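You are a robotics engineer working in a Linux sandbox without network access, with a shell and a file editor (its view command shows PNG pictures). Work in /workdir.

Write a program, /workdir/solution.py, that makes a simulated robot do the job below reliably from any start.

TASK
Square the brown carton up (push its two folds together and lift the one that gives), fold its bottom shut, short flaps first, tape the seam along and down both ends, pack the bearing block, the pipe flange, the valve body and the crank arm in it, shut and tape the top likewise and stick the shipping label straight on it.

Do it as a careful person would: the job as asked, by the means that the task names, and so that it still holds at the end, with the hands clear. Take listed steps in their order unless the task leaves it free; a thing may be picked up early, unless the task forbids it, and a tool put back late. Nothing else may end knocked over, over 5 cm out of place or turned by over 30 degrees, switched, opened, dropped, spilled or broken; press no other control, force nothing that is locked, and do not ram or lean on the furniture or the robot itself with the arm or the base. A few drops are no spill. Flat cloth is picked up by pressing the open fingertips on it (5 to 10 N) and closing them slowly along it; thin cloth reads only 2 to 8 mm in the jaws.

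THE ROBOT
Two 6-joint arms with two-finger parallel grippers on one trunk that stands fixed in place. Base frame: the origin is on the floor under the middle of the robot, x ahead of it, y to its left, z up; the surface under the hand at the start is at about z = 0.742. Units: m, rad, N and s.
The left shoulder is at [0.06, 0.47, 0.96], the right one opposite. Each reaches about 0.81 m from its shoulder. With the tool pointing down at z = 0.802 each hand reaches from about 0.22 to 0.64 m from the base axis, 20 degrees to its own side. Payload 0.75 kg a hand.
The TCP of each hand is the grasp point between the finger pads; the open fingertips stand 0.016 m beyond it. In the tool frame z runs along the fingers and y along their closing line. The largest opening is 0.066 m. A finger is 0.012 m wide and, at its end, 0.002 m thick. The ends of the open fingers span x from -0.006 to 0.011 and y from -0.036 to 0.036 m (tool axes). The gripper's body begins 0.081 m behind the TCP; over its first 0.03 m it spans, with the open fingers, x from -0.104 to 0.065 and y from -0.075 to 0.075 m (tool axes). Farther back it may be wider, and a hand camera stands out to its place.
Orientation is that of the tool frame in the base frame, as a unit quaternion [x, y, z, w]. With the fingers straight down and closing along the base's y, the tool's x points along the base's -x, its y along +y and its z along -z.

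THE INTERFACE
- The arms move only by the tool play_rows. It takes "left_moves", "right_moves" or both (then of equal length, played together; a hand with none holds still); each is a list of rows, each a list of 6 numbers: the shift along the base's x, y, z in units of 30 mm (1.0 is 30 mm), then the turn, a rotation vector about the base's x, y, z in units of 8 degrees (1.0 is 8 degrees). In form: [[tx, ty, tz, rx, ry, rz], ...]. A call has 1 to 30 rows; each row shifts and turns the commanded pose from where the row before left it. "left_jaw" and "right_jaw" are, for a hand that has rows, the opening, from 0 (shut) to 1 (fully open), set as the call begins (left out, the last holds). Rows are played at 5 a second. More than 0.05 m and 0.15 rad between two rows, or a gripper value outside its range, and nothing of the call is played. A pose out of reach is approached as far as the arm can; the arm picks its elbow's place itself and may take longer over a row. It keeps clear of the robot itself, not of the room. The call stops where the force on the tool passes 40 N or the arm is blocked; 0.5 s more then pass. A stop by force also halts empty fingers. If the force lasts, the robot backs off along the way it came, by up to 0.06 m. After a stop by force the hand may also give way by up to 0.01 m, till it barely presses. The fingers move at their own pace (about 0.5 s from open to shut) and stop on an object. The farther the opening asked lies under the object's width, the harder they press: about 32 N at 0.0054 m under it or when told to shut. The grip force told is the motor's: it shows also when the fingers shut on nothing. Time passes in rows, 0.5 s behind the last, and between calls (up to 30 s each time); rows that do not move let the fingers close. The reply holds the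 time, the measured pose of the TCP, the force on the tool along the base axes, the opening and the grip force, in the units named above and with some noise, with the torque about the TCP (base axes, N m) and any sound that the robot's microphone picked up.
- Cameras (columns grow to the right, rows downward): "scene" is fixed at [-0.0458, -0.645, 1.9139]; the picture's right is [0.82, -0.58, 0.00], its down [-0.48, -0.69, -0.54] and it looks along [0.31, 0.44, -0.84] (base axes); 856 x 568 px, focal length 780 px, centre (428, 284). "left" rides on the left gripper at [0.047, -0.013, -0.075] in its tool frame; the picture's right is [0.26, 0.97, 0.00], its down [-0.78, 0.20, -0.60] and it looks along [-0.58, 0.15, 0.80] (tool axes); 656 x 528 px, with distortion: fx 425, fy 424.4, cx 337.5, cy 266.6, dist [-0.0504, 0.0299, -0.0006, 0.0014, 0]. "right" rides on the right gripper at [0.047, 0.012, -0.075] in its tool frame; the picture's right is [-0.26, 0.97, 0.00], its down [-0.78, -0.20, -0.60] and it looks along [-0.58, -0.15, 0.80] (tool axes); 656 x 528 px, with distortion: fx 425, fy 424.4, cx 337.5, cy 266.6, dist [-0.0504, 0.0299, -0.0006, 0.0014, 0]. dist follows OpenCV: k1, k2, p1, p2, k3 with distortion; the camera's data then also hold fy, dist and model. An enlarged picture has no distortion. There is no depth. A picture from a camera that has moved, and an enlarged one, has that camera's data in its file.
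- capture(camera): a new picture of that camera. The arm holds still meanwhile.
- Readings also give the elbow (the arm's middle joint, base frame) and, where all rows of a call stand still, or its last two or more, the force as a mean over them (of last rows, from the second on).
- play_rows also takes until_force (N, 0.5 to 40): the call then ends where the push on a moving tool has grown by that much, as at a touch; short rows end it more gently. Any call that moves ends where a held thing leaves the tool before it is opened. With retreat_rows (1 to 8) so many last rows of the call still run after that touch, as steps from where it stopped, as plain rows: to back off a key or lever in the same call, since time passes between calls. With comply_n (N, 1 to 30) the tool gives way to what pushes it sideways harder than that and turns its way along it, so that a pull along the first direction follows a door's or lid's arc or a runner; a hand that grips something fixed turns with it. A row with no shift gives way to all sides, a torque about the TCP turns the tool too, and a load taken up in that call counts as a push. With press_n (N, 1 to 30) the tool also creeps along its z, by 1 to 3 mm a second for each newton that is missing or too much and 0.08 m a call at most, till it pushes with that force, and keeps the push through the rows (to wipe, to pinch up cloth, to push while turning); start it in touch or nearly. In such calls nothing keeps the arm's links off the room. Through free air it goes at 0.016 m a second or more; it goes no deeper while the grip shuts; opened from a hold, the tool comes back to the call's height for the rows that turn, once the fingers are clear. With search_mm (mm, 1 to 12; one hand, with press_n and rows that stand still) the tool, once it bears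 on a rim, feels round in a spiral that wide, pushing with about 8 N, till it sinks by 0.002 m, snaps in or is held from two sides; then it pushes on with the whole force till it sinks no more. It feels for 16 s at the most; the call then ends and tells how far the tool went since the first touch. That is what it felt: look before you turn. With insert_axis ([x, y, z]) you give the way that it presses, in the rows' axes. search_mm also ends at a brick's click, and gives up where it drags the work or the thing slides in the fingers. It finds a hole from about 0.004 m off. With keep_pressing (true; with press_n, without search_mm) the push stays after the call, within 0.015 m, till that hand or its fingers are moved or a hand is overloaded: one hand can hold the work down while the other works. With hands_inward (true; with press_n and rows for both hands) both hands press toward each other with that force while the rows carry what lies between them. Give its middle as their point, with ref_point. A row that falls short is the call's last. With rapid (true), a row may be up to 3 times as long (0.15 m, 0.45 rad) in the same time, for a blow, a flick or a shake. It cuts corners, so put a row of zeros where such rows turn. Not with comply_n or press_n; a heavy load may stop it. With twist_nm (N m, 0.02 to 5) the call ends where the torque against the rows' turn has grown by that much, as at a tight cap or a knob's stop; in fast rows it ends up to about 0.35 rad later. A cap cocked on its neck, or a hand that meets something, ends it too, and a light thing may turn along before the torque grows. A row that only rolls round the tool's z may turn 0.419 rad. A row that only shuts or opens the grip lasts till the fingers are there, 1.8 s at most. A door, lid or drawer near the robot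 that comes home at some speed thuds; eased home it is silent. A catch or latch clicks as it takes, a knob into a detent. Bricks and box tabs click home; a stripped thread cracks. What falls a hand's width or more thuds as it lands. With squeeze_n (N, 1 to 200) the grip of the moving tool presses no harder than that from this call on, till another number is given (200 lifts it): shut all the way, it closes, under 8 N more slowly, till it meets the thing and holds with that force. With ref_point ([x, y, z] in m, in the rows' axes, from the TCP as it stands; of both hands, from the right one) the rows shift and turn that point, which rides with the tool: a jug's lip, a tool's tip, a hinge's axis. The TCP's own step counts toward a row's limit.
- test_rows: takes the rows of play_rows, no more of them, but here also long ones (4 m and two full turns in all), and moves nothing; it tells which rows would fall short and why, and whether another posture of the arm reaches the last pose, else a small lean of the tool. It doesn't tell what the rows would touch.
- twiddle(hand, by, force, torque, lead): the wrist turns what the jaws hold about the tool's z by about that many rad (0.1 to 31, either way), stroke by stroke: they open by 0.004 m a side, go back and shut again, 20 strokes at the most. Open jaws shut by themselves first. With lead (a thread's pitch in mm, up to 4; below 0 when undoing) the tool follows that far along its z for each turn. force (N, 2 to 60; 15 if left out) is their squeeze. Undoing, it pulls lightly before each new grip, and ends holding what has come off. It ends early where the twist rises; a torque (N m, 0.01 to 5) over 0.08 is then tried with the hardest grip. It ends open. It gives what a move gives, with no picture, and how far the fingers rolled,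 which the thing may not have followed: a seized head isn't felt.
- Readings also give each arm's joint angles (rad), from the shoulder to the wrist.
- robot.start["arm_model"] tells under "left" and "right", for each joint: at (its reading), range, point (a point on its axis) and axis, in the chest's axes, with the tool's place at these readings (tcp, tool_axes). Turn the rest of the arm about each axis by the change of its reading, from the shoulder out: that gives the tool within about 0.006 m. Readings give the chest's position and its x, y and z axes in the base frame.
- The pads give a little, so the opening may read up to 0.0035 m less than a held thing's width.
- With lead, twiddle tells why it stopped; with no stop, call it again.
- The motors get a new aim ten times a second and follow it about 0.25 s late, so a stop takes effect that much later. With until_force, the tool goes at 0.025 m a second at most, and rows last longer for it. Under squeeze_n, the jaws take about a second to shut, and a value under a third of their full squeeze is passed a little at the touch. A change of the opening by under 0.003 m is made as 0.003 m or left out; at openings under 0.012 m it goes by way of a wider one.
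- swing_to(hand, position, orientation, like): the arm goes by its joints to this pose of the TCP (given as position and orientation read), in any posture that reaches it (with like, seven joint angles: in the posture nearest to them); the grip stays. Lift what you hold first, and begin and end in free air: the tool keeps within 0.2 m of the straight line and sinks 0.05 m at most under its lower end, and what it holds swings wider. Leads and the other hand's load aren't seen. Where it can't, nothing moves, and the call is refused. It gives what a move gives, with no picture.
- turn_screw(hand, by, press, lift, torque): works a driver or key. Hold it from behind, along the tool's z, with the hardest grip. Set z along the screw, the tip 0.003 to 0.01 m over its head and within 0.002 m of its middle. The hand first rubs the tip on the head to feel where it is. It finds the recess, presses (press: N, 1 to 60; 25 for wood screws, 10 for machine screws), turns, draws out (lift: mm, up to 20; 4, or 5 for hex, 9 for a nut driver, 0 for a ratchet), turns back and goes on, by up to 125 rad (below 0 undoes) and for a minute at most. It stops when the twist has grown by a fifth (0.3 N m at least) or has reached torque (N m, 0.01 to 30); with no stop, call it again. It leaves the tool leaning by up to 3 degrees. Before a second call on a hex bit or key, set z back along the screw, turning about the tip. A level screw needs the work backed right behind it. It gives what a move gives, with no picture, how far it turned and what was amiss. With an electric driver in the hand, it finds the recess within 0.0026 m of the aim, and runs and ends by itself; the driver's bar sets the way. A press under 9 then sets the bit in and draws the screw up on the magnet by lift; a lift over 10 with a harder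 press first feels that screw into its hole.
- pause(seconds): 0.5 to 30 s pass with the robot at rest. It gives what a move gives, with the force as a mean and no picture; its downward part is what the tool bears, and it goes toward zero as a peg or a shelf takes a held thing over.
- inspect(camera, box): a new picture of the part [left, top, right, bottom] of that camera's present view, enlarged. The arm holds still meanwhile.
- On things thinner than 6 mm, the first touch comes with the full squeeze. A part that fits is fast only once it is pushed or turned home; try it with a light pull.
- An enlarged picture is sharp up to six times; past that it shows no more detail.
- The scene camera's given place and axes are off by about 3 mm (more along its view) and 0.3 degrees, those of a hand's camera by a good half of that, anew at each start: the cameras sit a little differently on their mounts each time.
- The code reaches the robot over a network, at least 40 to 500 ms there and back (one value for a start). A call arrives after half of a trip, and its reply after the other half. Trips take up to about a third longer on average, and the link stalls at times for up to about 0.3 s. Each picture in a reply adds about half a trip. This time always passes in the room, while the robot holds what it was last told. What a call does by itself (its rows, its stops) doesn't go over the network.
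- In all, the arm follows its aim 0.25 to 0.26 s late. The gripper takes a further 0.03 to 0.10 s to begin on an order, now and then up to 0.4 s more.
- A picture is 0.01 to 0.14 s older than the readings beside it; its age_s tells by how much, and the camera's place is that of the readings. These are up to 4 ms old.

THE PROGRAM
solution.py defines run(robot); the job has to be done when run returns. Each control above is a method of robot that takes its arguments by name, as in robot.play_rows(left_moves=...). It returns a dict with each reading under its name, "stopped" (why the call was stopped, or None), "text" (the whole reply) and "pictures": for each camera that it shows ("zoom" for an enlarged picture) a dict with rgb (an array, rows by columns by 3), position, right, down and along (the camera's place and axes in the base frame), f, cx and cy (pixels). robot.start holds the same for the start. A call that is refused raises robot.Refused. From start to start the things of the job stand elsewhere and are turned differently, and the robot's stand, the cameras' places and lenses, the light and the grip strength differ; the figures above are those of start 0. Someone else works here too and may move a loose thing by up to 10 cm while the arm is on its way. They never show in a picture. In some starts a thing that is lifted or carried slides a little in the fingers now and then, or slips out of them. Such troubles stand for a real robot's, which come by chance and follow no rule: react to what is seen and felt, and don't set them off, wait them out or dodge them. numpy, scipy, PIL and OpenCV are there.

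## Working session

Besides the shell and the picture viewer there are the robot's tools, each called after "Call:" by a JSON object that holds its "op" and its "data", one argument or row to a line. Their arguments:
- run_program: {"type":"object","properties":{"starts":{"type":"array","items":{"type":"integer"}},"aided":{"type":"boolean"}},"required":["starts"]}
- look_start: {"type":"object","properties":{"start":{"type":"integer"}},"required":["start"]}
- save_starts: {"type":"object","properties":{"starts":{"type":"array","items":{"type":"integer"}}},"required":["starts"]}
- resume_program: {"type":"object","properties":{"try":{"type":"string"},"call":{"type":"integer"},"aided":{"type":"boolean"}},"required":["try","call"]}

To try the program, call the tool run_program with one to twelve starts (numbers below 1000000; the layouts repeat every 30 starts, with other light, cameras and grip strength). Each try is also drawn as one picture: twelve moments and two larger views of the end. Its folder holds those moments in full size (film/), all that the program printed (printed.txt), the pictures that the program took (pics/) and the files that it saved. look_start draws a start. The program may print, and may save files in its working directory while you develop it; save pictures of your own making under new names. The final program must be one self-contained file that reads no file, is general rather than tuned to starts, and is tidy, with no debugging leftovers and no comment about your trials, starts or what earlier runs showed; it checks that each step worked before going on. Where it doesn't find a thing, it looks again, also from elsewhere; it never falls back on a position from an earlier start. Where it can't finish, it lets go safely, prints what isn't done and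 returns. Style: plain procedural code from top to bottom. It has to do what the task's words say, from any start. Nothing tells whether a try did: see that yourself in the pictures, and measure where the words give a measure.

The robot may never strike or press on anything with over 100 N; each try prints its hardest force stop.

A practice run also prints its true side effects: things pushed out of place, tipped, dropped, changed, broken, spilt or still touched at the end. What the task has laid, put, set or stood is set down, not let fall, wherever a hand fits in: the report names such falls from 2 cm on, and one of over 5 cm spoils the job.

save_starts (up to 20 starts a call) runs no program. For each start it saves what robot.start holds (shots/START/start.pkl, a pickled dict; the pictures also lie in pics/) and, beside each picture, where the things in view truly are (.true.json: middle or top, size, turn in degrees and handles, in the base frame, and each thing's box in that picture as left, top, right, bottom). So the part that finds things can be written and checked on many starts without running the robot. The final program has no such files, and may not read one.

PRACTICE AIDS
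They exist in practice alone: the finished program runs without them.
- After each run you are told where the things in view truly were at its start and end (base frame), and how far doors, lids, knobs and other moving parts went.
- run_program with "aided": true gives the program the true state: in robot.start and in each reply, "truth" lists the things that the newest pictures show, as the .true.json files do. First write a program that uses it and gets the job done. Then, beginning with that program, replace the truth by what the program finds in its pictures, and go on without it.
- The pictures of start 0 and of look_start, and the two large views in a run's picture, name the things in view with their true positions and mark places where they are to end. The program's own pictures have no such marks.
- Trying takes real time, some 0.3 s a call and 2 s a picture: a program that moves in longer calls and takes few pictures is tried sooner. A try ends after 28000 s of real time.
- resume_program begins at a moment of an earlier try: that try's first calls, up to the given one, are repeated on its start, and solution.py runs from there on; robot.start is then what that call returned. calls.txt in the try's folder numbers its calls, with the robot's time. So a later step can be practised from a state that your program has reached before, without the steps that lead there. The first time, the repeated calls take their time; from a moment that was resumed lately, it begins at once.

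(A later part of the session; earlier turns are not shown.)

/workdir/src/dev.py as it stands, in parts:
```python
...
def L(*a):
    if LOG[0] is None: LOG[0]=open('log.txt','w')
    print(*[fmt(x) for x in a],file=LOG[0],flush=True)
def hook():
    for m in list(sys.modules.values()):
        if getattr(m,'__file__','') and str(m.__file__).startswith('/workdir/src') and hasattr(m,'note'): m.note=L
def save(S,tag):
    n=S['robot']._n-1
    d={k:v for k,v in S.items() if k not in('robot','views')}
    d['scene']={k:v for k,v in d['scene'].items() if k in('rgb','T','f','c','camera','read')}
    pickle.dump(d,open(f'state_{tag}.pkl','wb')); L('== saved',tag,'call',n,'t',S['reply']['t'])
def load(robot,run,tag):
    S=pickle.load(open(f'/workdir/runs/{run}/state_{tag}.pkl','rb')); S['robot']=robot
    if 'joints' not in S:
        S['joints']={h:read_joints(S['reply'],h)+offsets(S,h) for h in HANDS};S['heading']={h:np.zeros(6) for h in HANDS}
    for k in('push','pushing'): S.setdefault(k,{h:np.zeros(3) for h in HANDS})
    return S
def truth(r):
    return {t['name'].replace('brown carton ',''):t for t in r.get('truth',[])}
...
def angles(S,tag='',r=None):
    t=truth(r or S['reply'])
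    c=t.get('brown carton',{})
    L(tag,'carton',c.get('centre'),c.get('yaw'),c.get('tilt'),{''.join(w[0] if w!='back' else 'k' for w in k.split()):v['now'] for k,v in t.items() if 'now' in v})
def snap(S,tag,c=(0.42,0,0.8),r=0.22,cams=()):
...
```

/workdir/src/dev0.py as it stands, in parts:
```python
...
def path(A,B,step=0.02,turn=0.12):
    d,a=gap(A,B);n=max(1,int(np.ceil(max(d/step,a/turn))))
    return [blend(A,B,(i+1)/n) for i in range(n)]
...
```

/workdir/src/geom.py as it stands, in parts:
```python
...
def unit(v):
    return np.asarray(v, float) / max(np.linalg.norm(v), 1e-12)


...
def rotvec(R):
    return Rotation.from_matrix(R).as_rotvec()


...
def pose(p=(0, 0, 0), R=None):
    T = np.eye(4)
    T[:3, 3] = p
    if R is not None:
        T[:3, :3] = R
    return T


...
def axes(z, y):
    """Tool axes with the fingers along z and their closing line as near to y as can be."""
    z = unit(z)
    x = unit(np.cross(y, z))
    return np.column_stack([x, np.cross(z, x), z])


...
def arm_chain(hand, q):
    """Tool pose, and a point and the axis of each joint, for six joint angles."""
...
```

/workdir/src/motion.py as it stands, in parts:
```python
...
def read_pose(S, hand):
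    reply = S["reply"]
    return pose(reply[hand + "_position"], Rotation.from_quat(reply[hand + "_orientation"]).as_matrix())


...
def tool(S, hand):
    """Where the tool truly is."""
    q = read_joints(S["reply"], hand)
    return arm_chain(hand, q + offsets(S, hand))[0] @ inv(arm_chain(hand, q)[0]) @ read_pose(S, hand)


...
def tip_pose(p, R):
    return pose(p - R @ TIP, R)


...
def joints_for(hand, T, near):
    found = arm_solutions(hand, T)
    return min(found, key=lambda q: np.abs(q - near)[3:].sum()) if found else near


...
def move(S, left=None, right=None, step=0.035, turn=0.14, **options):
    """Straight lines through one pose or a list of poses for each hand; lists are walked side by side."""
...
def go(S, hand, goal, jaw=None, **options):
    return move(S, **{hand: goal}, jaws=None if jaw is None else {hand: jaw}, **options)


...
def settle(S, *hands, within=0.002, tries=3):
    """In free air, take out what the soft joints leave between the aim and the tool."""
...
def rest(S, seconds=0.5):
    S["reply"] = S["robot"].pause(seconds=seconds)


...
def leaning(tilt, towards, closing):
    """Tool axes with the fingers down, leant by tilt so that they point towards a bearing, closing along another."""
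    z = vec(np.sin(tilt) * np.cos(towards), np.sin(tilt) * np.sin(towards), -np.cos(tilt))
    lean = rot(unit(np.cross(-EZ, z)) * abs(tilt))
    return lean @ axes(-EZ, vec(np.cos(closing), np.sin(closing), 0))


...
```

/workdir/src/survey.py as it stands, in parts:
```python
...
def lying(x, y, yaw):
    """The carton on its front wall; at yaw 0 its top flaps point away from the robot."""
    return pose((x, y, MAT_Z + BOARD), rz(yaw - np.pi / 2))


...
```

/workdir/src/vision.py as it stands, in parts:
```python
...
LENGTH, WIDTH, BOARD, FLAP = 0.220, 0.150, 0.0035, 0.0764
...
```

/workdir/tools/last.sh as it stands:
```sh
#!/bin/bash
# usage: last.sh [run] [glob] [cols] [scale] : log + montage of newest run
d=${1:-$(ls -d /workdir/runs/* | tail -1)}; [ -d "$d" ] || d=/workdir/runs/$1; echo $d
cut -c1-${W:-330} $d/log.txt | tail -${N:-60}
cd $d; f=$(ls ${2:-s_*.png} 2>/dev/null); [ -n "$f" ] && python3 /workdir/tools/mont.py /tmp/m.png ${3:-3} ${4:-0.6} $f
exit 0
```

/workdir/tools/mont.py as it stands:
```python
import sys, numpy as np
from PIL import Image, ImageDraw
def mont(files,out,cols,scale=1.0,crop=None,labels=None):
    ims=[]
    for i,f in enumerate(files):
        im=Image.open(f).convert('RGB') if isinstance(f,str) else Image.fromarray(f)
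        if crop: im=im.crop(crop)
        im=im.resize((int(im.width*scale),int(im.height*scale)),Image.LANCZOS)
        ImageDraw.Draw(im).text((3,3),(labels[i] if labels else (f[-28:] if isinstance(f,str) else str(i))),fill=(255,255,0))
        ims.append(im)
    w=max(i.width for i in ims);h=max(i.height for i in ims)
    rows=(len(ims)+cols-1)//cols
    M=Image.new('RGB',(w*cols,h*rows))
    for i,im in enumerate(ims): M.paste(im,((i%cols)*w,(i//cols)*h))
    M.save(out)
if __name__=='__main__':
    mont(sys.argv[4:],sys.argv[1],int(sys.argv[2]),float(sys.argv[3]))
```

View /tmp/m.png

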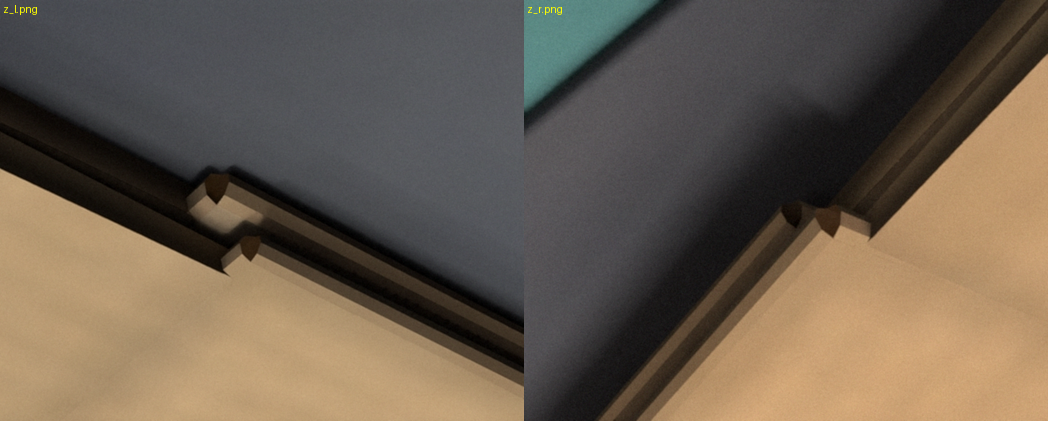

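```bash
cd /workdir
cat > solution.py <<'EOF'
import sys; sys.path.insert(0,'/workdir/src')
from survey import *
from dev import *
hook()
def run(robot):
    S=load(robot,'008_start8','cal')
    x=S['flat'];C=lying(*x);yaw=x[2];U=C[:3,0]
    def RL(t): return leaning(t*DEG,yaw-np.pi/2,yaw+np.pi/2)
    def RR(t): return leaning(t*DEG,yaw+np.pi/2,yaw+np.pi/2)
    LOW=vec(0.004,0.033,0.016);LOWR=vec(0.004,-0.033,0.016)
    def PL(u,z,t=30): return pose(at(C,(u,0,z-BOARD))-RL(t)@LOW,RL(t))
    def PR(u,z,t=25): return pose(at(C,(u,0,z-BOARD))-RR(t)@LOWR,RR(t))
    def right(): return at(inv(C),at(tool(S,'right'),LOWR))+vec(0,0,BOARD)
    def sh(tag):
        r=S['reply'];L(tag,'R',(right()*1000).round(1),(r['right_contact_force']@C[:3,:3]).round(0),'L',((at(inv(C),at(tool(S,'left'),LOW))+vec(0,0,BOARD))*1000).round(1),(r['left_contact_force']@C[:3,:3]).round(0))
    move(S,PL(-0.115,0.08),PR(0.272,0.08),jaws={'left':0.066,'right':0.066})
    move(S,PL(-0.115,0.012),PR(0.272,0.012));settle(S,'left','right');sh('hover')
    move(S,PL(-0.115,0),PR(0.272,0.0),step=0.006);sh('down')
    S['push']['left']=-20*EZ;S['push']['right']=-4*EZ; move(S,[S['aim']['left']]*2,[S['aim']['right']]*2);sh('press')
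    z0=right()[2];S['push']['right']=0*EZ
    for dz in (0.0085,0.007,0.010,0.0055):
        go(S,'right',PR(0.268,z0+dz),step=0.004);settle(S,'right',within=0.0007,tries=4);sh('at')
        go(S,'right',PR(0.257,z0+dz),step=0.004);sh('touch')
        S['push']['right']=-6*U;go(S,'right',[S['aim']['right']]*3);sh('push')
        S['push']['right']=-12*U;go(S,'right',PR(0.257,z0+dz+0.008),step=0.002);sh('lift');rr=snap(S,'lift',cams=['right'])
        if truth(rr).get('left wall',truth(rr).get('right wall'))['now']>2.5: break
        go(S,'right',PR(0.257,z0+dz),step=0.004)
        S['push']['right']=0*U;go(S,'right',[S['aim']['right']]*3)
    save(S,'lift')
EOF
```

```text
(no output)
```

Call:
{"op": "resume_program", "data": {
  "try": "008_start8",
  "call": 41,
  "aided": true
}}

```text
start 8: the program ran to its end; ended at 98 s after 50 calls; force stops 0; side effects: ct box is still touched; ct box right is still touched; picture: runs/016_start8/film.png
truly, at the start (base frame, m): brown carton middle [0.447, 0.015, 0.744], turned -75.0 degrees; bearing block middle [0.4, 0.297, 0.754], turned 110.0 degrees; brown carton inside top [0.404, 0.003, 0.82], turned -75.0 degrees; pipe flange middle [0.323, -0.298, 0.757], turned 79.0 degrees; valve body middle [0.474, 0.313, 0.757], turned -98.0 degrees; crank arm middle [0.445, -0.506, 0.752], turned -4.0 degrees; shipping label middle [0.586, 0.265, 0.815], turned -107.0 degrees; brown carton back bottom flap middle [0.4, -0.153, 0.753], turned to 0.0 degrees (shut 90.0, open 0.0); brown carton front bottom flap middle [0.361, -0.008, 0.744], turned to 0.0 degrees (shut 90.0, open 0.0); brown carton left wall middle [0.438, 0.049, 0.75], turned to 2.0 degrees (shut 90.0, open 0.0); brown carton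 left bottom flap middle [0.356, 0.027, 0.75], turned to 0.0 degrees (shut 90.0, open 0.0); brown carton back wall middle [0.485, -0.13, 0.753], turned to 178.0 degrees (shut 90.0, open 0.0); brown carton left top flap middle [0.52, 0.07, 0.75], turned to 0.0 degrees (shut 90.0, open 0.0); label feeder middle [0.611, 0.258, 0.777], turned -107.0 degrees; brown carton front top flap middle [0.533, 0.037, 0.744], turned to 0.0 degrees (shut 90.0, open 0.0); brown carton back top flap middle [0.571, -0.107, 0.753], turned to 0.0 degrees (shut 90.0, open 0.0)
truly, at the end (base frame, m): brown carton middle [0.445, 0.019, 0.744], turned -75.0 degrees; bearing block middle [0.4, 0.297, 0.754], turned 110.0 degrees; brown carton inside top [0.402, 0.007, 0.821], turned -75.0 degrees; pipe flange middle [0.323, -0.298, 0.757], turned 79.0 degrees; valve body middle [0.474, 0.313, 0.757], turned -98.0 degrees; crank arm middle [0.445, -0.506, 0.752], turned -4.0 degrees; shipping label middle [0.586, 0.265, 0.815], turned -107.0 degrees; brown carton left wall middle [0.436, 0.053, 0.754], turned to 4.7 degrees (shut 90.0, open 0.0); brown carton back wall middle [0.485, -0.125, 0.76], turned to 175.3 degrees (shut 90.0, open 0.0); brown carton left top flap middle [0.518, 0.076, 0.754], turned to 0.0 degrees (shut 90.0, open 0.0); brown carton right top flap middle [0.576, -0.137, 0.75], turned to -0.0 degrees (shut 90.0, open 0.0); brown carton left bottom flap middle [0.354, 0.031, 0.754], turned to 0.0 degrees (shut 90.0, open 0.0); brown carton back top flap middle [0.57, -0.102, 0.76], turned to 0.0 degrees (shut 90.0, open 0.0); brown carton front top flap middle [0.531, 0.043, 0.744], turned to 0.0 degrees (shut 90.0, open 0.0); brown carton back bottom flap middle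 [0.399, -0.148, 0.76], turned to 0.0 degrees (shut 90.0, open 0.0); brown carton front bottom flap middle [0.36, -0.004, 0.744], turned to 0.0 degrees (shut 90.0, open 0.0)
truly, parts that move: brown carton back bottom flap turns from 90 (shut) to 0 (open) degrees: 0 at the start, 0 to 0 on the way, 0 at the end; brown carton front bottom flap turns from 90 (shut) to 0 (open) degrees: 0 at the start, 0 to 0 on the way, 0 at the end; brown carton left wall turns from 90 (shut) to 0 (open) degrees: 2 at the start, 2 to 4.7 on the way, 4.7 at the end; brown carton left bottom flap turns from 90 (shut) to 0 (open) degrees: 0 at the start, 0 to 0 on the way, 0 at the end; brown carton back wall turns from 90 (shut) to 0 (open) degrees: 178 at the start, 175.3 to 178 on the way, 175.3 at the end; brown carton left top flap turns from 90 (shut) to 0 (open) degrees: 0 at the start, 0 to 0 on the way, 0 at the end; brown carton front top flap turns from 90 (shut) to 0 (open) degrees: 0 at the start, 0 to 0 on the way, 0 at the end; brown carton back top flap turns from 90 (shut) to 0 (open) degrees: 0 at the start, 0 to 0 on the way, 0 at the end
```

```bash
cd /workdir && W=110 tools/last.sh "" "s_*right.png" 2 0.8
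```

```text
/workdir/runs/016_start8
hover R [271.3, 1.9, 10.9] [1.0, -10.0, 2.0] L [-113.3, 2.0, 14.1] [-1.0, -2.0, -5.0]
down R [271.4, 3.5, 2.5] [2.0, -7.0, 7.0] L [-112.8, 2.7, 3.0] [-5.0, -5.0, 3.0]
press R [271.6, 3.8, 2.2] [0.0, -10.0, 12.0] L [-114.3, 2.6, -0.4] [2.0, 1.0, 23.0]
at R [268.5, -1.5, 9.0] [-0.0, 12.0, -6.0] L [-114.4, 2.5, -0.3] [-3.0, -2.0, 22.0]
touch R [257.8, 2.1, 12.3] [0.0, -0.0, -2.0] L [-114.4, 2.5, -0.3] [-2.0, -0.0, 22.0]
push R [254.5, 0.9, 12.6] [9.0, -1.0, -1.0] L [-114.4, 2.5, -0.3] [-3.0, -1.0, 24.0]
lift R [254.1, -1.1, 17.9] [16.0, 2.0, -6.0] L [-114.6, 2.5, -0.3] [-2.0, -1.0, 23.0]
lift carton [0.445, 0.019, 0.745] -75.0 1 {'lw': 2.0, 'kw': 178.0, 'ltf': 0.0, 'lbf': 0.0, 'ktf': 0.0, 'ftf': 
at R [268.9, -1.9, 8.1] [-1.0, 2.0, 2.0] L [-114.4, 2.5, -0.3] [-1.0, -0.0, 24.0]
touch R [256.9, -1.0, 8.7] [2.0, -11.0, 2.0] L [-114.4, 2.5, -0.3] [-2.0, -1.0, 23.0]
push R [254.5, -2.1, 8.8] [10.0, -7.0, 2.0] L [-114.5, 2.4, -0.3] [-2.0, -0.0, 24.0]
lift R [253.9, -3.9, 13.2] [18.0, -1.0, -5.0] L [-114.6, 2.4, -0.3] [-2.0, -0.0, 24.0]
lift carton [0.445, 0.019, 0.745] -75.0 1 {'lw': 2.0, 'kw': 178.0, 'ltf': 0.0, 'rtf': -0.0, 'lbf': 0.0, 'ftf':
at R [268.5, 0.3, 11.9] [1.0, -1.0, -6.0] L [-114.4, 2.4, -0.3] [-1.0, -1.0, 23.0]
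touch R [256.2, 1.6, 13.9] [0.0, -4.0, -2.0] L [-114.4, 2.4, -0.4] [-1.0, 0.0, 23.0]
push R [253.8, 0.7, 14.4] [10.0, -9.0, -0.0] L [-114.5, 2.4, -0.3] [-2.0, -2.0, 23.0]
lift R [187.8, -17.0, 23.9] [0.0, 4.0, -5.0] L [-114.4, 2.4, -0.4] [-1.0, 1.0, 24.0]
lift carton [0.446, 0.019, 0.744] -75.0 0 {'kw': 178.0, 'lw': 2.0, 'kbf': 0.0, 'ltf': 0.0, 'lbf': 0.0, 'rtf': 
at R [269.0, 0.0, 6.6] [2.0, -8.0, 1.0] L [-114.4, 2.4, -0.4] [-1.0, -1.0, 23.0]
touch R [257.4, 2.5, 9.4] [2.0, -12.0, 2.0] L [-114.4, 2.4, -0.4] [-1.0, -1.0, 23.0]
push R [254.3, 1.6, 9.3] [10.0, -5.0, 2.0] L [-114.5, 2.5, -0.4] [-1.0, -1.0, 23.0]
lift R [253.9, 0.1, 15.9] [17.0, 8.0, -5.0] L [-114.6, 2.5, -0.3] [-2.0, -1.0, 24.0]
lift carton [0.445, 0.019, 0.744] -75.0 0 {'lw': 4.7, 'kw': 175.3, 'ltf': 0.0, 'lbf': 0.0, 'ktf': 0.0, 'ftf': 
== saved lift call 50 t 97.6
```

```bash
cd /workdir
cat > solution.py <<'EOF'
import sys; sys.path.insert(0,'/workdir/src')
from survey import *
from dev import *
hook()
def run(robot):
    S=load(robot,'016_start8','lift')
    x=S['flat'];C=lying(*x);yaw=x[2];U=C[:3,0]
    def RL(t): return leaning(t*DEG,yaw-np.pi/2,yaw+np.pi/2)
    def RR(t): return leaning(t*DEG,yaw+np.pi/2,yaw+np.pi/2)
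    LOW=vec(0.004,0.033,0.016);LOWR=vec(0.004,-0.033,0.016)
    def PL(u,z,t=30): return pose(at(C,(u,0,z-BOARD))-RL(t)@LOW,RL(t))
    def PR(u,z,t=25): return pose(at(C,(u,0,z-BOARD))-RR(t)@LOWR,RR(t))
    def right(): return at(inv(C),at(tool(S,'right'),LOWR))+vec(0,0,BOARD)
    def sh(tag):
        r=S['reply'];L(tag,'R',(right()*1000).round(1),(r['right_contact_force']@C[:3,:3]).round(0),'L',((at(inv(C),at(tool(S,'left'),LOW))+vec(0,0,BOARD))*1000).round(1),(r['left_contact_force']@C[:3,:3]).round(0))
    def arc(phi,r=0.15): return 0.105+r*np.cos(phi*DEG),r*np.sin(phi*DEG)+0.0035
    S['push']['right']=-6*U;go(S,'right',PR(*arc(10)),step=0.003);sh(10);snap(S,'10')
    S['push']['right']=-2*U;go(S,'right',PR(*arc(20)),step=0.003);sh(20);snap(S,'20')
    S['push']['right']=0*U;go(S,'right',[S['aim']['right']]*2);go(S,'right',PR(0.265,0.06),step=0.005);snap(S,'free');rest(S,5);snap(S,'free')
    save(S,'20')
    # left: vertical stop
    S['push']['left']=0*U; go(S,'left',[PL(-0.116,0.002),PL(-0.13,0.04)],step=0.01)
    R0=leaning(35*DEG,yaw-np.pi/2,yaw+np.pi/2)
    go(S,'left',tip_pose(at(C,(-0.122,0,0.02)),R0),jaw=0);go(S,'left',tip_pose(at(C,(-0.117,0,-0.003)),R0),step=0.005)
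    S['push']['left']=-6*EZ;go(S,'left',[S['aim']['left']]*2)
    go(S,'right',[PR(0.268,0.008),PR(0.245,0.008)],step=0.008);snap(S,'again')
    for phi in (45,70,90,100):
        go(S,'right',[PR(*arc(p,0.14),25) for p in np.linspace(max(phi-35,5),phi,6)],step=0.008);sh(phi);snap(S,'p%d'%phi)
        go(S,'right',PR(*arc(max(phi-35,5),0.16),25),step=0.008);snap(S,'free')
    save(S,'up')
EOF
```

```text
(no output)
```

Call:
{"op": "resume_program", "data": {
  "try": "016_start8",
  "call": 50,
  "aided": true
}}

```text
start 8: the program ran to its end; ended at 117 s after 31 calls; force stops 1, the hardest at 40 N; side effects: none; picture: runs/017_start8/film.png
truly, at the start (base frame, m): brown carton middle [0.447, 0.015, 0.744], turned -75.0 degrees; bearing block middle [0.4, 0.297, 0.754], turned 110.0 degrees; brown carton inside top [0.404, 0.003, 0.82], turned -75.0 degrees; pipe flange middle [0.323, -0.298, 0.757], turned 79.0 degrees; valve body middle [0.474, 0.313, 0.757], turned -98.0 degrees; crank arm middle [0.445, -0.506, 0.752], turned -4.0 degrees; shipping label middle [0.586, 0.265, 0.815], turned -107.0 degrees; brown carton back bottom flap middle [0.4, -0.153, 0.753], turned to 0.0 degrees (shut 90.0, open 0.0); brown carton front bottom flap middle [0.361, -0.008, 0.744], turned to 0.0 degrees (shut 90.0, open 0.0); brown carton left wall middle [0.438, 0.049, 0.75], turned to 2.0 degrees (shut 90.0, open 0.0); brown carton left bottom flap middle [0.356, 0.027, 0.75], turned to 0.0 degrees (shut 90.0, open 0.0); brown carton back wall middle [0.485, -0.13, 0.753], turned to 178.0 degrees (shut 90.0, open 0.0); brown carton left top flap middle [0.52, 0.07, 0.75], turned to 0.0 degrees (shut 90.0, open 0.0); label feeder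 middle [0.611, 0.258, 0.777], turned -107.0 degrees; brown carton front top flap middle [0.533, 0.037, 0.744], turned to 0.0 degrees (shut 90.0, open 0.0); brown carton back top flap middle [0.571, -0.107, 0.753], turned to 0.0 degrees (shut 90.0, open 0.0)
truly, at the end (base frame, m): brown carton middle [0.447, 0.015, 0.744], turned -75.0 degrees; bearing block middle [0.4, 0.297, 0.754], turned 110.0 degrees; brown carton inside top [0.404, 0.003, 0.82], turned -75.0 degrees; pipe flange middle [0.323, -0.298, 0.757], turned 79.0 degrees; valve body middle [0.474, 0.313, 0.757], turned -98.0 degrees; crank arm middle [0.445, -0.506, 0.752], turned -4.0 degrees; shipping label middle [0.586, 0.265, 0.815], turned -107.0 degrees; brown carton left wall middle [0.438, 0.049, 0.75], turned to 2.0 degrees (shut 90.0, open 0.0); brown carton left top flap middle [0.52, 0.07, 0.75], turned to 0.0 degrees (shut 90.0, open 0.0); brown carton left bottom flap middle [0.356, 0.027, 0.75], turned to 0.0 degrees (shut 90.0, open 0.0); brown carton front top flap middle [0.533, 0.037, 0.744], turned to 0.0 degrees (shut 90.0, open 0.0); brown carton front bottom flap middle [0.361, -0.008, 0.744], turned to 0.0 degrees (shut 90.0, open 0.0); brown carton back wall middle [0.485, -0.13, 0.753], turned to 178.0 degrees (shut 90.0, open 0.0); brown carton back top flap middle [0.571, -0.107, 0.753], turned to 0.0 degrees (shut 90.0, open 0.0); brown carton back bottom flap middle [0.4, -0.153, 0.753], turned to 0.0 degrees (shut 90.0, open 0.0); label feeder middle [0.611, 0.258, 0.777], turned -107.0 degrees
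truly, parts that move: brown carton back bottom flap turns from 90 (shut) to 0 (open) degrees: 0 at the start, 0 to 0 on the way, 0 at the end; brown carton front bottom flap turns from 90 (shut) to 0 (open) degrees: 0 at the start, 0 to 0 on the way, 0 at the end; brown carton left wall turns from 90 (shut) to 0 (open) degrees: 2 at the start, 2 to 2 on the way, 2 at the end; brown carton left bottom flap turns from 90 (shut) to 0 (open) degrees: 0 at the start, 0 to 0 on the way, 0 at the end; brown carton back wall turns from 90 (shut) to 0 (open) degrees: 178 at the start, 178 to 178 on the way, 178 at the end; brown carton left top flap turns from 90 (shut) to 0 (open) degrees: 0 at the start, 0 to 0 on the way, 0 at the end; brown carton front top flap turns from 90 (shut) to 0 (open) degrees: 0 at the start, 0 to 0 on the way, 0 at the end; brown carton back top flap turns from 90 (shut) to 0 (open) degrees: 0 at the start, 0 to 0 on the way, 0 at the end
```

```bash
cd /workdir && W=100 tools/last.sh "" "s_*.png" 4 0.4; head -5 runs/017*/calls.txt; tail -2 runs/017*/calls.txt;  tail -2 runs/016*/calls.txt
```

```text
/workdir/runs/017_start8
10 R [292.3, 2.5, 16.8] [-1.0, -3.0, -5.0] L [-114.3, 2.3, -0.1] [-2.0, -1.0, 22.0]
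10 carton [0.447, 0.015, 0.744] -75.0 0 {'lw': 2.0, 'ltf': 0.0, 'lbf': 0.0, 'kw': 178.0, 'ftf': 0.0,
20 R [307.8, 8.3, 41.0] [-1.0, 0.0, -5.0] L [-114.3, 2.3, -0.1] [-3.0, -1.0, 24.0]
20 carton [0.447, 0.015, 0.744] -75.0 0 {'lw': 2.0, 'ltf': 0.0, 'lbf': 0.0, 'ftf': 0.0, 'fbf': 0.0, 
free carton [0.447, 0.015, 0.744] -75.0 0 {'lw': 2.0, 'ltf': 0.0, 'lbf': 0.0, 'ftf': 0.0, 'fbf': 0.0
free carton [0.447, 0.015, 0.744] -75.0 0 {'lw': 2.0, 'ltf': 0.0, 'lbf': 0.0, 'ftf': 0.0, 'fbf': 0.0
== saved 20 call 9 t 73.7
stopped stopped in row 9 (right hand): the force on the tool passed its limit at 40 N (the readings 
again carton [0.447, 0.015, 0.744] -75.0 0 {'lw': 2.0, 'ltf': 0.0, 'lbf': 0.0, 'ftf': 0.0, 'fbf': 0.
45 R [208.6, 8.4, 105.3] [1.0, -1.0, -5.0] L [-142.7, 4.1, -18.9] [-2.0, -2.0, -0.0]
p45 carton [0.447, 0.015, 0.744] -75.0 0 {'lw': 2.0, 'ltf': 0.0, 'kw': 178.0, 'lbf': 0.0, 'ktf': 0.0
free carton [0.447, 0.015, 0.744] -75.0 0 {'lw': 2.0, 'kw': 178.0, 'ltf': 0.0, 'lbf': 0.0, 'ktf': 0.
70 R [156.6, 8.9, 137.6] [5.0, -15.0, -2.0] L [-142.5, 4.3, -18.7] [-0.0, -1.0, -0.0]
p70 carton [0.447, 0.015, 0.744] -75.0 0 {'lw': 2.0, 'ltf': 0.0, 'lbf': 0.0, 'ftf': 0.0, 'kw': 178.0
free carton [0.447, 0.015, 0.744] -75.0 0 {'lw': 2.0, 'ltf': 0.0, 'kw': 178.0, 'lbf': 0.0, 'ftf': 0.
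90 R [109.4, 9.6, 147.5] [7.0, -16.0, -3.0] L [-142.4, 4.4, -18.7] [-1.0, -1.0, -1.0]
p90 carton [0.447, 0.015, 0.744] -75.0 0 {'lw': 2.0, 'ltf': 0.0, 'lbf': 0.0, 'ftf': 0.0, 'fbf': 0.0,
free carton [0.447, 0.015, 0.744] -75.0 0 {'lw': 2.0, 'ltf': 0.0, 'lbf': 0.0, 'ftf': 0.0, 'kw': 178.
100 R [84.3, 8.0, 144.2] [8.0, -18.0, -3.0] L [-142.2, 4.5, -18.5] [-1.0, 1.0, 0.0]
p100 carton [0.447, 0.015, 0.744] -75.0 0 {'lw': 2.0, 'ltf': 0.0, 'lbf': 0.0, 'ftf': 0.0, 'fbf': 0.0
free carton [0.447, 0.015, 0.744] -75.0 0 {'lw': 2.0, 'ltf': 0.0, 'lbf': 0.0, 'ftf': 0.0, 'fbf': 0.0
== saved up call 31 t 116.4
1 2.5 s play_rows
2 2.6 s capture
3 2.9 s inspect
4 5.6 s play_rows
5 6.7 s pause
80 116.4 s play_rows
81 116.5 s inspect
90 97.7 s inspect
91 97.9 s capture
```

```bash
cd /workdir && python3 - <<'EOF'
s=open('src/dev.py').read()
s=s.replace("n=S['robot']._n-1\n","n=S['robot']._n-1+S.get('call0',0)\n")
s=s.replace("    d['scene']=","    d['call0']=n\n    d['scene']=")
open('src/dev.py','w').write(s)
import pickle
for run,tag,n in(('008_start8','cal',41),('007_start19','cal',41),('016_start8','lift',91)):
    f=f'runs/{run}/state_{tag}.pkl';d=pickle.load(open(f,'rb'));d['call0']=n;pickle.dump(d,open(f,'wb'))
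EOF
```

```text
(no output)
```

Call:
{"op": "resume_program", "data": {
  "try": "016_start8",
  "call": 91,
  "aided": true
}}

```text
start 8: the program ran to its end; ended at 152 s after 31 calls; force stops 0; side effects: none; picture: runs/018_start8/film.png
truly, at the start (base frame, m): brown carton middle [0.447, 0.015, 0.744], turned -75.0 degrees; bearing block middle [0.4, 0.297, 0.754], turned 110.0 degrees; brown carton inside top [0.404, 0.003, 0.82], turned -75.0 degrees; pipe flange middle [0.323, -0.298, 0.757], turned 79.0 degrees; valve body middle [0.474, 0.313, 0.757], turned -98.0 degrees; crank arm middle [0.445, -0.506, 0.752], turned -4.0 degrees; shipping label middle [0.586, 0.265, 0.815], turned -107.0 degrees; brown carton back bottom flap middle [0.4, -0.153, 0.753], turned to 0.0 degrees (shut 90.0, open 0.0); brown carton front bottom flap middle [0.361, -0.008, 0.744], turned to 0.0 degrees (shut 90.0, open 0.0); brown carton left wall middle [0.438, 0.049, 0.75], turned to 2.0 degrees (shut 90.0, open 0.0); brown carton left bottom flap middle [0.356, 0.027, 0.75], turned to 0.0 degrees (shut 90.0, open 0.0); brown carton back wall middle [0.485, -0.13, 0.753], turned to 178.0 degrees (shut 90.0, open 0.0); brown carton left top flap middle [0.52, 0.07, 0.75], turned to 0.0 degrees (shut 90.0, open 0.0); label feeder middle [0.611, 0.258, 0.777], turned -107.0 degrees; brown carton front top flap middle [0.533, 0.037, 0.744], turned to 0.0 degrees (shut 90.0, open 0.0); brown carton back top flap middle [0.571, -0.107, 0.753], turned to 0.0 degrees (shut 90.0, open 0.0)
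truly, at the end (base frame, m): brown carton middle [0.446, 0.021, 0.744], turned -74.0 degrees; bearing block middle [0.4, 0.297, 0.754], turned 110.0 degrees; brown carton inside top [0.403, 0.009, 0.82], turned -74.0 degrees; pipe flange middle [0.323, -0.298, 0.757], turned 79.0 degrees; valve body middle [0.474, 0.313, 0.757], turned -98.0 degrees; crank arm middle [0.445, -0.506, 0.752], turned -4.0 degrees; shipping label middle [0.586, 0.265, 0.815], turned -107.0 degrees; brown carton left wall middle [0.437, 0.054, 0.75], turned to 2.0 degrees (shut 90.0, open 0.0); brown carton left top flap middle [0.518, 0.077, 0.75], turned to 0.1 degrees (shut 90.0, open 0.0); brown carton left bottom flap middle [0.355, 0.031, 0.75], turned to 0.1 degrees (shut 90.0, open 0.0); brown carton front top flap middle [0.532, 0.045, 0.744], turned to -0.0 degrees (shut 90.0, open 0.0); brown carton front bottom flap middle [0.36, -0.003, 0.744], turned to 0.0 degrees (shut 90.0, open 0.0); brown carton back wall middle [0.487, -0.124, 0.753], turned to 178.0 degrees (shut 90.0, open 0.0); brown carton back top flap middle [0.572, -0.1, 0.753], turned to 0.2 degrees (shut 90.0, open 0.0); brown carton back bottom flap middle [0.401, -0.148, 0.753], turned to 0.2 degrees (shut 90.0, open 0.0); label feeder middle [0.611, 0.258, 0.777], turned -107.0 degrees
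truly, parts that move: brown carton back bottom flap turns from 90 (shut) to 0 (open) degrees: 0 at the start, 0 to 0.2 on the way, 0.2 at the end; brown carton front bottom flap turns from 90 (shut) to 0 (open) degrees: 0 at the start, 0 to 0 on the way, 0 at the end; brown carton left wall turns from 90 (shut) to 0 (open) degrees: 2 at the start, 2 to 7.5 on the way, 2 at the end; brown carton left bottom flap turns from 90 (shut) to 0 (open) degrees: 0 at the start, 0 to 0.1 on the way, 0.1 at the end; brown carton back wall turns from 90 (shut) to 0 (open) degrees: 178 at the start, 172.5 to 178 on the way, 178 at the end; brown carton left top flap turns from 90 (shut) to 0 (open) degrees: 0 at the start, 0 to 0.1 on the way, 0.1 at the end; brown carton front top flap turns from 90 (shut) to 0 (open) degrees: 0 at the start, 0 to 0 on the way, -0 at the end; brown carton back top flap turns from 90 (shut) to 0 (open) degrees: 0 at the start, 0 to 0.2 on the way, 0.2 at the end
```

```bash
cd /workdir && W=100 tools/last.sh "" "s_*.png" 4 0.4
```

```text
/workdir/runs/018_start8
10 R [252.5, 2.2, 31.2] [10.0, 6.0, -5.0] L [-114.6, 2.5, -0.1] [-1.0, -1.0, 24.0]
10 carton [0.446, 0.019, 0.746] -74.0 1 {'lw': 7.5, 'kw': 172.5, 'ltf': 0.0, 'rtf': -0.0, 'lbf': 0.0
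20 R [250.1, 2.4, 54.3] [4.0, -1.0, -6.0] L [-114.6, 2.4, -0.2] [-1.0, -1.0, 24.0]
20 carton [0.446, 0.019, 0.753] -74.0 5 {'lw': 7.4, 'kw': 172.6, 'ltf': 0.0, 'rtf': -0.0, 'lbf': 0.0
free carton [0.446, 0.019, 0.744] -74.0 0 {'lw': 2.0, 'ltf': 0.0, 'lbf': 0.0, 'kw': 178.0, 'ftf': -0
free carton [0.446, 0.019, 0.744] -74.0 0 {'lw': 2.0, 'ltf': 0.0, 'lbf': 0.0, 'kw': 178.0, 'ftf': -0
== saved 20 call 100 t 110.7
again carton [0.446, 0.021, 0.744] -74.0 0 {'lw': 2.0, 'kw': 178.0, 'rtf': -0.0, 'ltf': 0.0, 'ktf': 
45 R [239.4, 12.1, 102.9] [10.0, -1.0, -3.0] L [-143.2, 3.9, -18.8] [-6.0, -2.0, 8.0]
p45 carton [0.448, 0.025, 0.771] -73.0 15 {'lw': 2.0, 'kw': 178.0, 'rtf': -0.0, 'ltf': 0.0, 'lbf': 0
free carton [0.446, 0.021, 0.744] -74.0 0 {'lw': 2.0, 'kw': 178.0, 'ltf': 0.1, 'rtf': -0.0, 'lbf': 0
70 R [152.5, 3.5, 134.9] [5.0, -15.0, -1.0] L [-143.0, 3.9, -18.8] [-6.0, -2.0, 8.0]
p70 carton [0.446, 0.021, 0.744] -74.0 0 {'lw': 2.0, 'ltf': 0.1, 'lbf': 0.1, 'ftf': -0.0, 'kw': 178.
free carton [0.446, 0.021, 0.744] -74.0 0 {'lw': 2.0, 'ltf': 0.1, 'lbf': 0.1, 'kw': 178.0, 'rtf': -0
90 R [104.1, 3.1, 143.2] [7.0, -16.0, -2.0] L [-143.0, 3.9, -18.8] [-6.0, -2.0, 8.0]
p90 carton [0.446, 0.021, 0.744] -74.0 0 {'lw': 2.0, 'ltf': 0.1, 'lbf': 0.1, 'ftf': -0.0, 'fbf': 0.0
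free carton [0.446, 0.021, 0.744] -74.0 0 {'lw': 2.0, 'ltf': 0.1, 'lbf': 0.1, 'ftf': -0.0, 'kw': 178
100 R [80.4, 2.7, 140.1] [7.0, -17.0, -2.0] L [-143.0, 3.9, -18.8] [-6.0, -2.0, 8.0]
p100 carton [0.446, 0.021, 0.744] -74.0 0 {'lw': 2.0, 'ltf': 0.1, 'lbf': 0.1, 'ftf': -0.0, 'fbf': 0.
free carton [0.446, 0.021, 0.744] -74.0 0 {'lw': 2.0, 'ltf': 0.1, 'lbf': 0.1, 'ftf': -0.0, 'fbf': 0.
== saved up call 122 t 151.9
```

```bash
cd /workdir && cat > solution.py <<'EOF'
import sys; sys.path.insert(0,'/workdir/src')
from survey import *
from dev import *
hook()
def run(robot):
    S=load(robot,'008_start8','cal')
    x=S['flat'];C=lying(*x)@pose((0,0,-BOARD));yaw=x[2];U=C[:3,0]
    RL=leaning(25*DEG,yaw-np.pi/2,yaw); RR=leaning(22*DEG,yaw+np.pi/2,yaw+np.pi/2)
    EL=vec(0.0086,0,0.016);ER=vec(0.004,-0.033,0.016)
    def PL(u,z): return pose(at(C,(u,0,z))-RL@EL,RL)
    def PR(u,z): return pose(at(C,(u,0,z))-RR@ER,RR)
    def right(): return at(inv(C),at(tool(S,'right'),ER))
    def left(): return at(inv(C),at(tool(S,'left'),EL))
    def sh(tag):
        r=S['reply'];L(tag,'R',(right()*1000).round(1),(r['right_contact_force']@C[:3,:3]).round(0),'L',(left()*1000).round(1),(r['left_contact_force']@C[:3,:3]).round(0))
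    move(S,PL(-0.116,0.08),PR(0.272,0.08),jaws={'left':0.05,'right':0.066})
    move(S,PL(-0.116,0.015),PR(0.272,0.012));settle(S,'left','right');sh('hover')
    S['push']['left']=-18*EZ;S['push']['right']=-3*EZ
    move(S,PL(-0.116,0.003),PR(0.272,0.0),step=0.004);sh('down')
    z0=right()[2];S['push']['right']=0*EZ
    u=left()[0]+0.37
    zz=z0+0.008
    for k in range(3):
        go(S,'right',PR(u+(0.004 if k else 0.012),zz),step=0.004);settle(S,'right',within=0.001);sh('at')
        S['push']['right']=-3*U;go(S,'right',PR(u,zz),step=0.003);sh('touch')
        e=right()[2]-z0-0.008
        if abs(e)<0.0012: break
        S['push']['right']=0*U; zz-=e
    B=vec(right()[0]-0.15,0,zz-0.0052)
    def arc(phi,F):
        r=vec(np.cos(phi*DEG),0,np.sin(phi*DEG));d=unit(r*0.15+vec(0.22,0,0))
        S['push']['right']=-F*C[:3,:3]@(unit(r+d) if phi<80 else unit(vec(0.3,0,1)))
        p=B+0.15*r; return PR(p[0],p[2])
    S['push']['right']=-11*U;go(S,'right',[S['aim']['right']]*3);sh('push')
    last=2
    for phi,F in((6,11),(12,11),(20,11),(30,10),(45,8),(60,7),(78,7)):
        go(S,'right',[arc(p,F) for p in np.linspace(last,phi,4)[1:]],step=0.005);last=phi;sh(phi);snap(S,'p%d'%phi)
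    save(S,'78')
    S['push']['left']=0*U;go(S,'left',[S['aim']['left']]*2);go(S,'left',[PL(-0.125,0.012),PL(-0.2,0.1),PL(-0.24,0.16)],step=0.02);snap(S,'left off')
    for phi,F in((90,7),(100,6),(110,5)):
        go(S,'right',[arc(p,F) for p in np.linspace(last,phi,4)[1:]],step=0.005);last=phi;sh(phi);snap(S,'p%d'%phi)
    save(S,'110')
    go(S,'right',[arc(p,0) for p in np.linspace(last,90,4)[1:]],step=0.005);snap(S,'back')
    go(S,'right',PR(0.2,0.2),step=0.005);snap(S,'free');rest(S,10);snap(S,'free');rest(S,30);snap(S,'free')
    save(S,'free')
EOF
sed -i "s/{''.join(w\[0\] if w!='back' else 'k' for w in k.split()):v\['now'\] for k,v in t.items() if 'now' in v})/' '.join(sorted(''.join(w[0] if w!='back' else 'k' for w in k.split())+'=%g'%v['now'] for k,v in t.items() if 'now' in v and (abs(v['now'])>0.9))))/" src/dev.py; grep -n "L(tag,'carton'" src/dev.py
```

```text
37:    L(tag,'carton',c.get('centre'),c.get('yaw'),c.get('tilt'),' '.join(sorted(''.join(w[0] if w!='back' else 'k' for w in k.split())+'=%g'%v['now'] for k,v in t.items() if 'now' in v and (abs(v['now'])>0.9))))
```

Call:
{"op": "resume_program", "data": {
  "try": "008_start8",
  "call": 41,
  "aided": true
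}}

```text
start 8: the program ran to its end; ended at 149 s after 52 calls; force stops 0; side effects: none; picture: runs/019_start8/film.png
truly, at the start (base frame, m): brown carton middle [0.447, 0.015, 0.744], turned -75.0 degrees; bearing block middle [0.4, 0.297, 0.754], turned 110.0 degrees; brown carton inside top [0.404, 0.003, 0.82], turned -75.0 degrees; pipe flange middle [0.323, -0.298, 0.757], turned 79.0 degrees; valve body middle [0.474, 0.313, 0.757], turned -98.0 degrees; crank arm middle [0.445, -0.506, 0.752], turned -4.0 degrees; shipping label middle [0.586, 0.265, 0.815], turned -107.0 degrees; brown carton back bottom flap middle [0.4, -0.153, 0.753], turned to 0.0 degrees (shut 90.0, open 0.0); brown carton front bottom flap middle [0.361, -0.008, 0.744], turned to 0.0 degrees (shut 90.0, open 0.0); brown carton left wall middle [0.438, 0.049, 0.75], turned to 2.0 degrees (shut 90.0, open 0.0); brown carton left bottom flap middle [0.356, 0.027, 0.75], turned to 0.0 degrees (shut 90.0, open 0.0); brown carton back wall middle [0.485, -0.13, 0.753], turned to 178.0 degrees (shut 90.0, open 0.0); brown carton left top flap middle [0.52, 0.07, 0.75], turned to 0.0 degrees (shut 90.0, open 0.0); label feeder middle [0.611, 0.258, 0.777], turned -107.0 degrees; brown carton front top flap middle [0.533, 0.037, 0.744], turned to 0.0 degrees (shut 90.0, open 0.0); brown carton back top flap middle [0.571, -0.107, 0.753], turned to 0.0 degrees (shut 90.0, open 0.0)
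truly, at the end (base frame, m): brown carton middle [0.412, 0.189, 0.744], turned -75.0 degrees; bearing block middle [0.395, 0.344, 0.754], turned 105.0 degrees; brown carton inside top [0.369, 0.178, 0.82], turned -75.0 degrees; pipe flange middle [0.323, -0.298, 0.757], turned 79.0 degrees; valve body middle [0.471, 0.354, 0.757], turned -103.0 degrees; crank arm middle [0.445, -0.506, 0.752], turned -4.0 degrees; shipping label middle [0.586, 0.265, 0.815], turned -107.0 degrees; brown carton left wall middle [0.403, 0.223, 0.75], turned to 2.0 degrees (shut 90.0, open 0.0); brown carton left bottom flap middle [0.321, 0.201, 0.75], turned to 0.3 degrees (shut 90.0, open 0.0); brown carton left top flap middle [0.485, 0.245, 0.75], turned to 0.3 degrees (shut 90.0, open 0.0); brown carton front bottom flap middle [0.326, 0.166, 0.744], turned to 0.1 degrees (shut 90.0, open 0.0); brown carton front top flap middle [0.498, 0.212, 0.744], turned to 0.1 degrees (shut 90.0, open 0.0); label feeder middle [0.611, 0.258, 0.777], turned -107.0 degrees; brown carton back wall middle [0.45, 0.044, 0.753], turned to 178.0 degrees (shut 90.0, open 0.0); brown carton right wall middle [0.459, 0.01, 0.746], turned to 2.0 degrees (shut 90.0, open 0.0); brown carton back bottom flap middle [0.364, 0.021, 0.753], turned to 0.3 degrees (shut 90.0, open 0.0)
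truly, parts that move: brown carton back bottom flap turns from 90 (shut) to 0 (open) degrees: 0 at the start, 0 to 0.3 on the way, 0.3 at the end; brown carton front bottom flap turns from 90 (shut) to 0 (open) degrees: 0 at the start, 0 to 0.1 on the way, 0.1 at the end; brown carton left wall turns from 90 (shut) to 0 (open) degrees: 2 at the start, 2 to 2.1 on the way, 2 at the end; brown carton left bottom flap turns from 90 (shut) to 0 (open) degrees: 0 at the start, 0 to 0.3 on the way, 0.3 at the end; brown carton back wall turns from 90 (shut) to 0 (open) degrees: 178 at the start, 178 to 178 on the way, 178 at the end; brown carton left top flap turns from 90 (shut) to 0 (open) degrees: 0 at the start, 0 to 0.3 on the way, 0.3 at the end; brown carton front top flap turns from 90 (shut) to 0 (open) degrees: 0 at the start, 0 to 0.2 on the way, 0.1 at the end; brown carton back top flap turns from 90 (shut) to 0 (open) degrees: 0 at the start, 0 to 0.4 on the way, 0.4 at the end
```

```bash
cd /workdir && W=120 tools/last.sh "" "s_*.png" 4 0.4
```

```text
/workdir/runs/019_start8
hover R [272.5, 0.8, 10.6] [1.0, -10.0, 2.0] L [-114.7, 1.9, 17.3] [-1.0, 0.0, -4.0]
down R [273.1, 0.1, 1.9] [1.0, -9.0, 11.0] L [-117.2, -0.5, 1.6] [-9.0, -3.0, 26.0]
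at R [264.1, 0.2, 10.4] [1.0, -11.0, 1.0] L [-116.6, -0.2, 1.5] [-7.0, -4.0, 26.0]
touch R [260.3, 1.8, 11.6] [9.0, -14.0, 4.0] L [-116.6, -0.1, 1.4] [-8.0, -4.0, 26.0]
at R [260.5, -2.0, 6.4] [6.0, -13.0, 3.0] L [-116.2, 0.1, 1.4] [-8.0, -4.0, 25.0]
touch R [260.0, -1.3, 6.0] [12.0, -12.0, 3.0] L [-116.3, 0.2, 1.4] [-8.0, -3.0, 25.0]
at R [260.4, 1.4, 13.5] [6.0, 14.0, -5.0] L [-116.3, 0.4, 1.6] [-7.0, -3.0, 25.0]
touch R [260.2, 2.9, 12.7] [11.0, 11.0, -5.0] L [-116.4, 0.6, 1.5] [-9.0, -3.0, 25.0]
stopped stopped in row 3 (right hand): the arm was blocked (hand on something outside); the commanded pose is now the me
push R [259.8, 2.4, 12.8] [-0.0, 4.0, -0.0] L [-117.1, 1.1, 2.0] [0.0, 1.0, 3.0]
6 R [252.0, 3.5, 28.8] [18.0, 1.0, -5.0] L [-123.8, 7.9, 1.9] [-6.0, 1.0, 7.0]
p6 carton [0.452, 0.023, 0.751] -76.0 4 kw=178 lw=2
stopped stopped in row 1 (right hand): the arm was blocked (hand on something outside); the commanded pose is now the me
12 R [252.0, 3.3, 29.2] [0.0, 2.0, -0.0] L [-124.0, 8.0, 2.3] [1.0, 2.0, 2.0]
p12 carton [0.453, 0.023, 0.751] -76.0 4 kw=178 lw=2
20 R [242.2, 4.9, 63.9] [19.0, 2.0, -3.0] L [-129.7, 12.6, 2.1] [-5.0, 1.0, 7.0]
p20 carton [0.454, 0.03, 0.761] -76.0 9 kw=178 lw=2
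30 R [237.4, 5.1, 84.9] [19.0, -2.0, -3.0] L [-130.9, 13.0, 2.0] [-6.0, 1.0, 8.0]
p30 carton [0.454, 0.032, 0.767] -76.0 12 kw=178 lw=2
45 R [225.8, 9.6, 117.7] [19.0, -4.0, 1.0] L [-132.4, 14.2, 1.9] [-7.0, 0.0, 6.0]
p45 carton [0.456, 0.037, 0.78] -75.0 19 kw=178 lw=2
60 R [143.8, -9.8, 139.9] [6.0, -11.0, -1.0] L [-129.1, 13.7, 3.2] [-4.0, -1.0, 3.0]
p60 carton [0.454, 0.046, 0.806] -75.0 35 kw=178 lw=2
78 R [130.0, 1.7, 158.0] [13.0, -9.0, 7.0] L [-129.6, 14.1, 2.8] [-5.0, -0.0, 4.0]
p78 carton [0.456, 0.051, 0.811] -73.0 38 kw=178 lw=2
== saved 78 call 76 t 88.1
left off carton [0.426, 0.117, 0.797] -74.0 31 kw=178 lw=2
90 R [81.2, -10.8, 149.9] [9.0, -17.0, -3.0] L [-237.2, 4.6, 163.5] [5.0, 4.0, -2.0]
p90 carton [0.417, 0.152, 0.79] -74.0 26 kw=178 lw=2
100 R [60.5, -9.3, 149.2] [11.0, -18.0, -2.0] L [-237.4, 4.6, 163.6] [4.0, 3.0, -1.0]
p100 carton [0.414, 0.173, 0.79] -74.0 26 kw=178 lw=2
110 R [35.6, -9.7, 143.2] [12.0, -18.0, -3.0] L [-237.6, 4.6, 163.6] [4.0, 4.0, -2.0]
p110 carton [0.41, 0.199, 0.789] -75.0 25 kw=178 lw=2
== saved 110 call 85 t 98.8
back carton [0.412, 0.189, 0.744] -75.0 0 kw=178 lw=2
free carton [0.412, 0.189, 0.744] -75.0 0 kw=178 lw=2
free carton [0.412, 0.189, 0.744] -75.0 0 kw=178 lw=2
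free carton [0.412, 0.189, 0.744] -75.0 0 kw=178 lw=2
== saved free call 93 t 148.6Traceback (most recent call last):
  File "/workdir/tools/mont.py", line 17, in <module>
    mont(sys.argv[4:],sys.argv[1],int(sys.argv[2]),float(sys.argv[3]))
    ~~~~^^^^^^^^^^^^^^^^^^^^^^^^^^^^^^^^^^^^^^^^^^^^^^^^^^^^^^^^^^^^^^
  File "/workdir/tools/mont.py", line 6, in mont
    im=Image.open(f).convert('RGB') if isinstance(f,str) else Image.fromarray(f)
       ~~~~~~~~~~^^^
    fp = builtins.open(filename, "rb")
FileNotFoundError: [Errno 2] No such file or directory: 's_008_left'
```

```bash
cd /workdir && cat > solution.py <<'EOF'
import sys; sys.path.insert(0,'/workdir/src')
from survey import *
from dev import *
hook()
def run(robot):
    S=load(robot,'008_start8','cal')
    data=[]
    for P in (((0.42,0.13,0.85),(0.5,-0.23,0.85)),((0.28,0.28,0.9),(0.33,-0.2,1.0))):
        move(S,pose(P[0],axes(-EZ,EY)),pose(P[1],axes(-EZ,EY)))
        q0={h:joints_for(h,S['order'][h],S['joints'][h]) for h in HANDS}
        for a in list(np.arange(0,2.1,0.5))+list(np.arange(1.75,-2.1,-0.25))+list(np.arange(-1.75,1.1,0.25))+[1]*2:
            call={}
            for h in HANDS:
                B=arm_chain(h,q0[h]+a*DEG*vec(1,1,-1,1,1,1))[0];A=S['order'][h]
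                call[h+'_moves']=[np.concatenate([(B[:3,3]-A[:3,3])/0.03,rotvec(B[:3,:3]@A[:3,:3].T)/(8*DEG)]).tolist()]
                S['order'][h]=B
            r=S['reply']=robot.play_rows(**call)
            data.append([a]+[(joints_for(h,read_pose(S,h),q0[h])-q0[h])/DEG*vec(1,1,-1,1,1,1) for h in HANDS])
    pickle.dump(data,open('ident.pkl','wb'))
EOF
```

```text
(no output)
```

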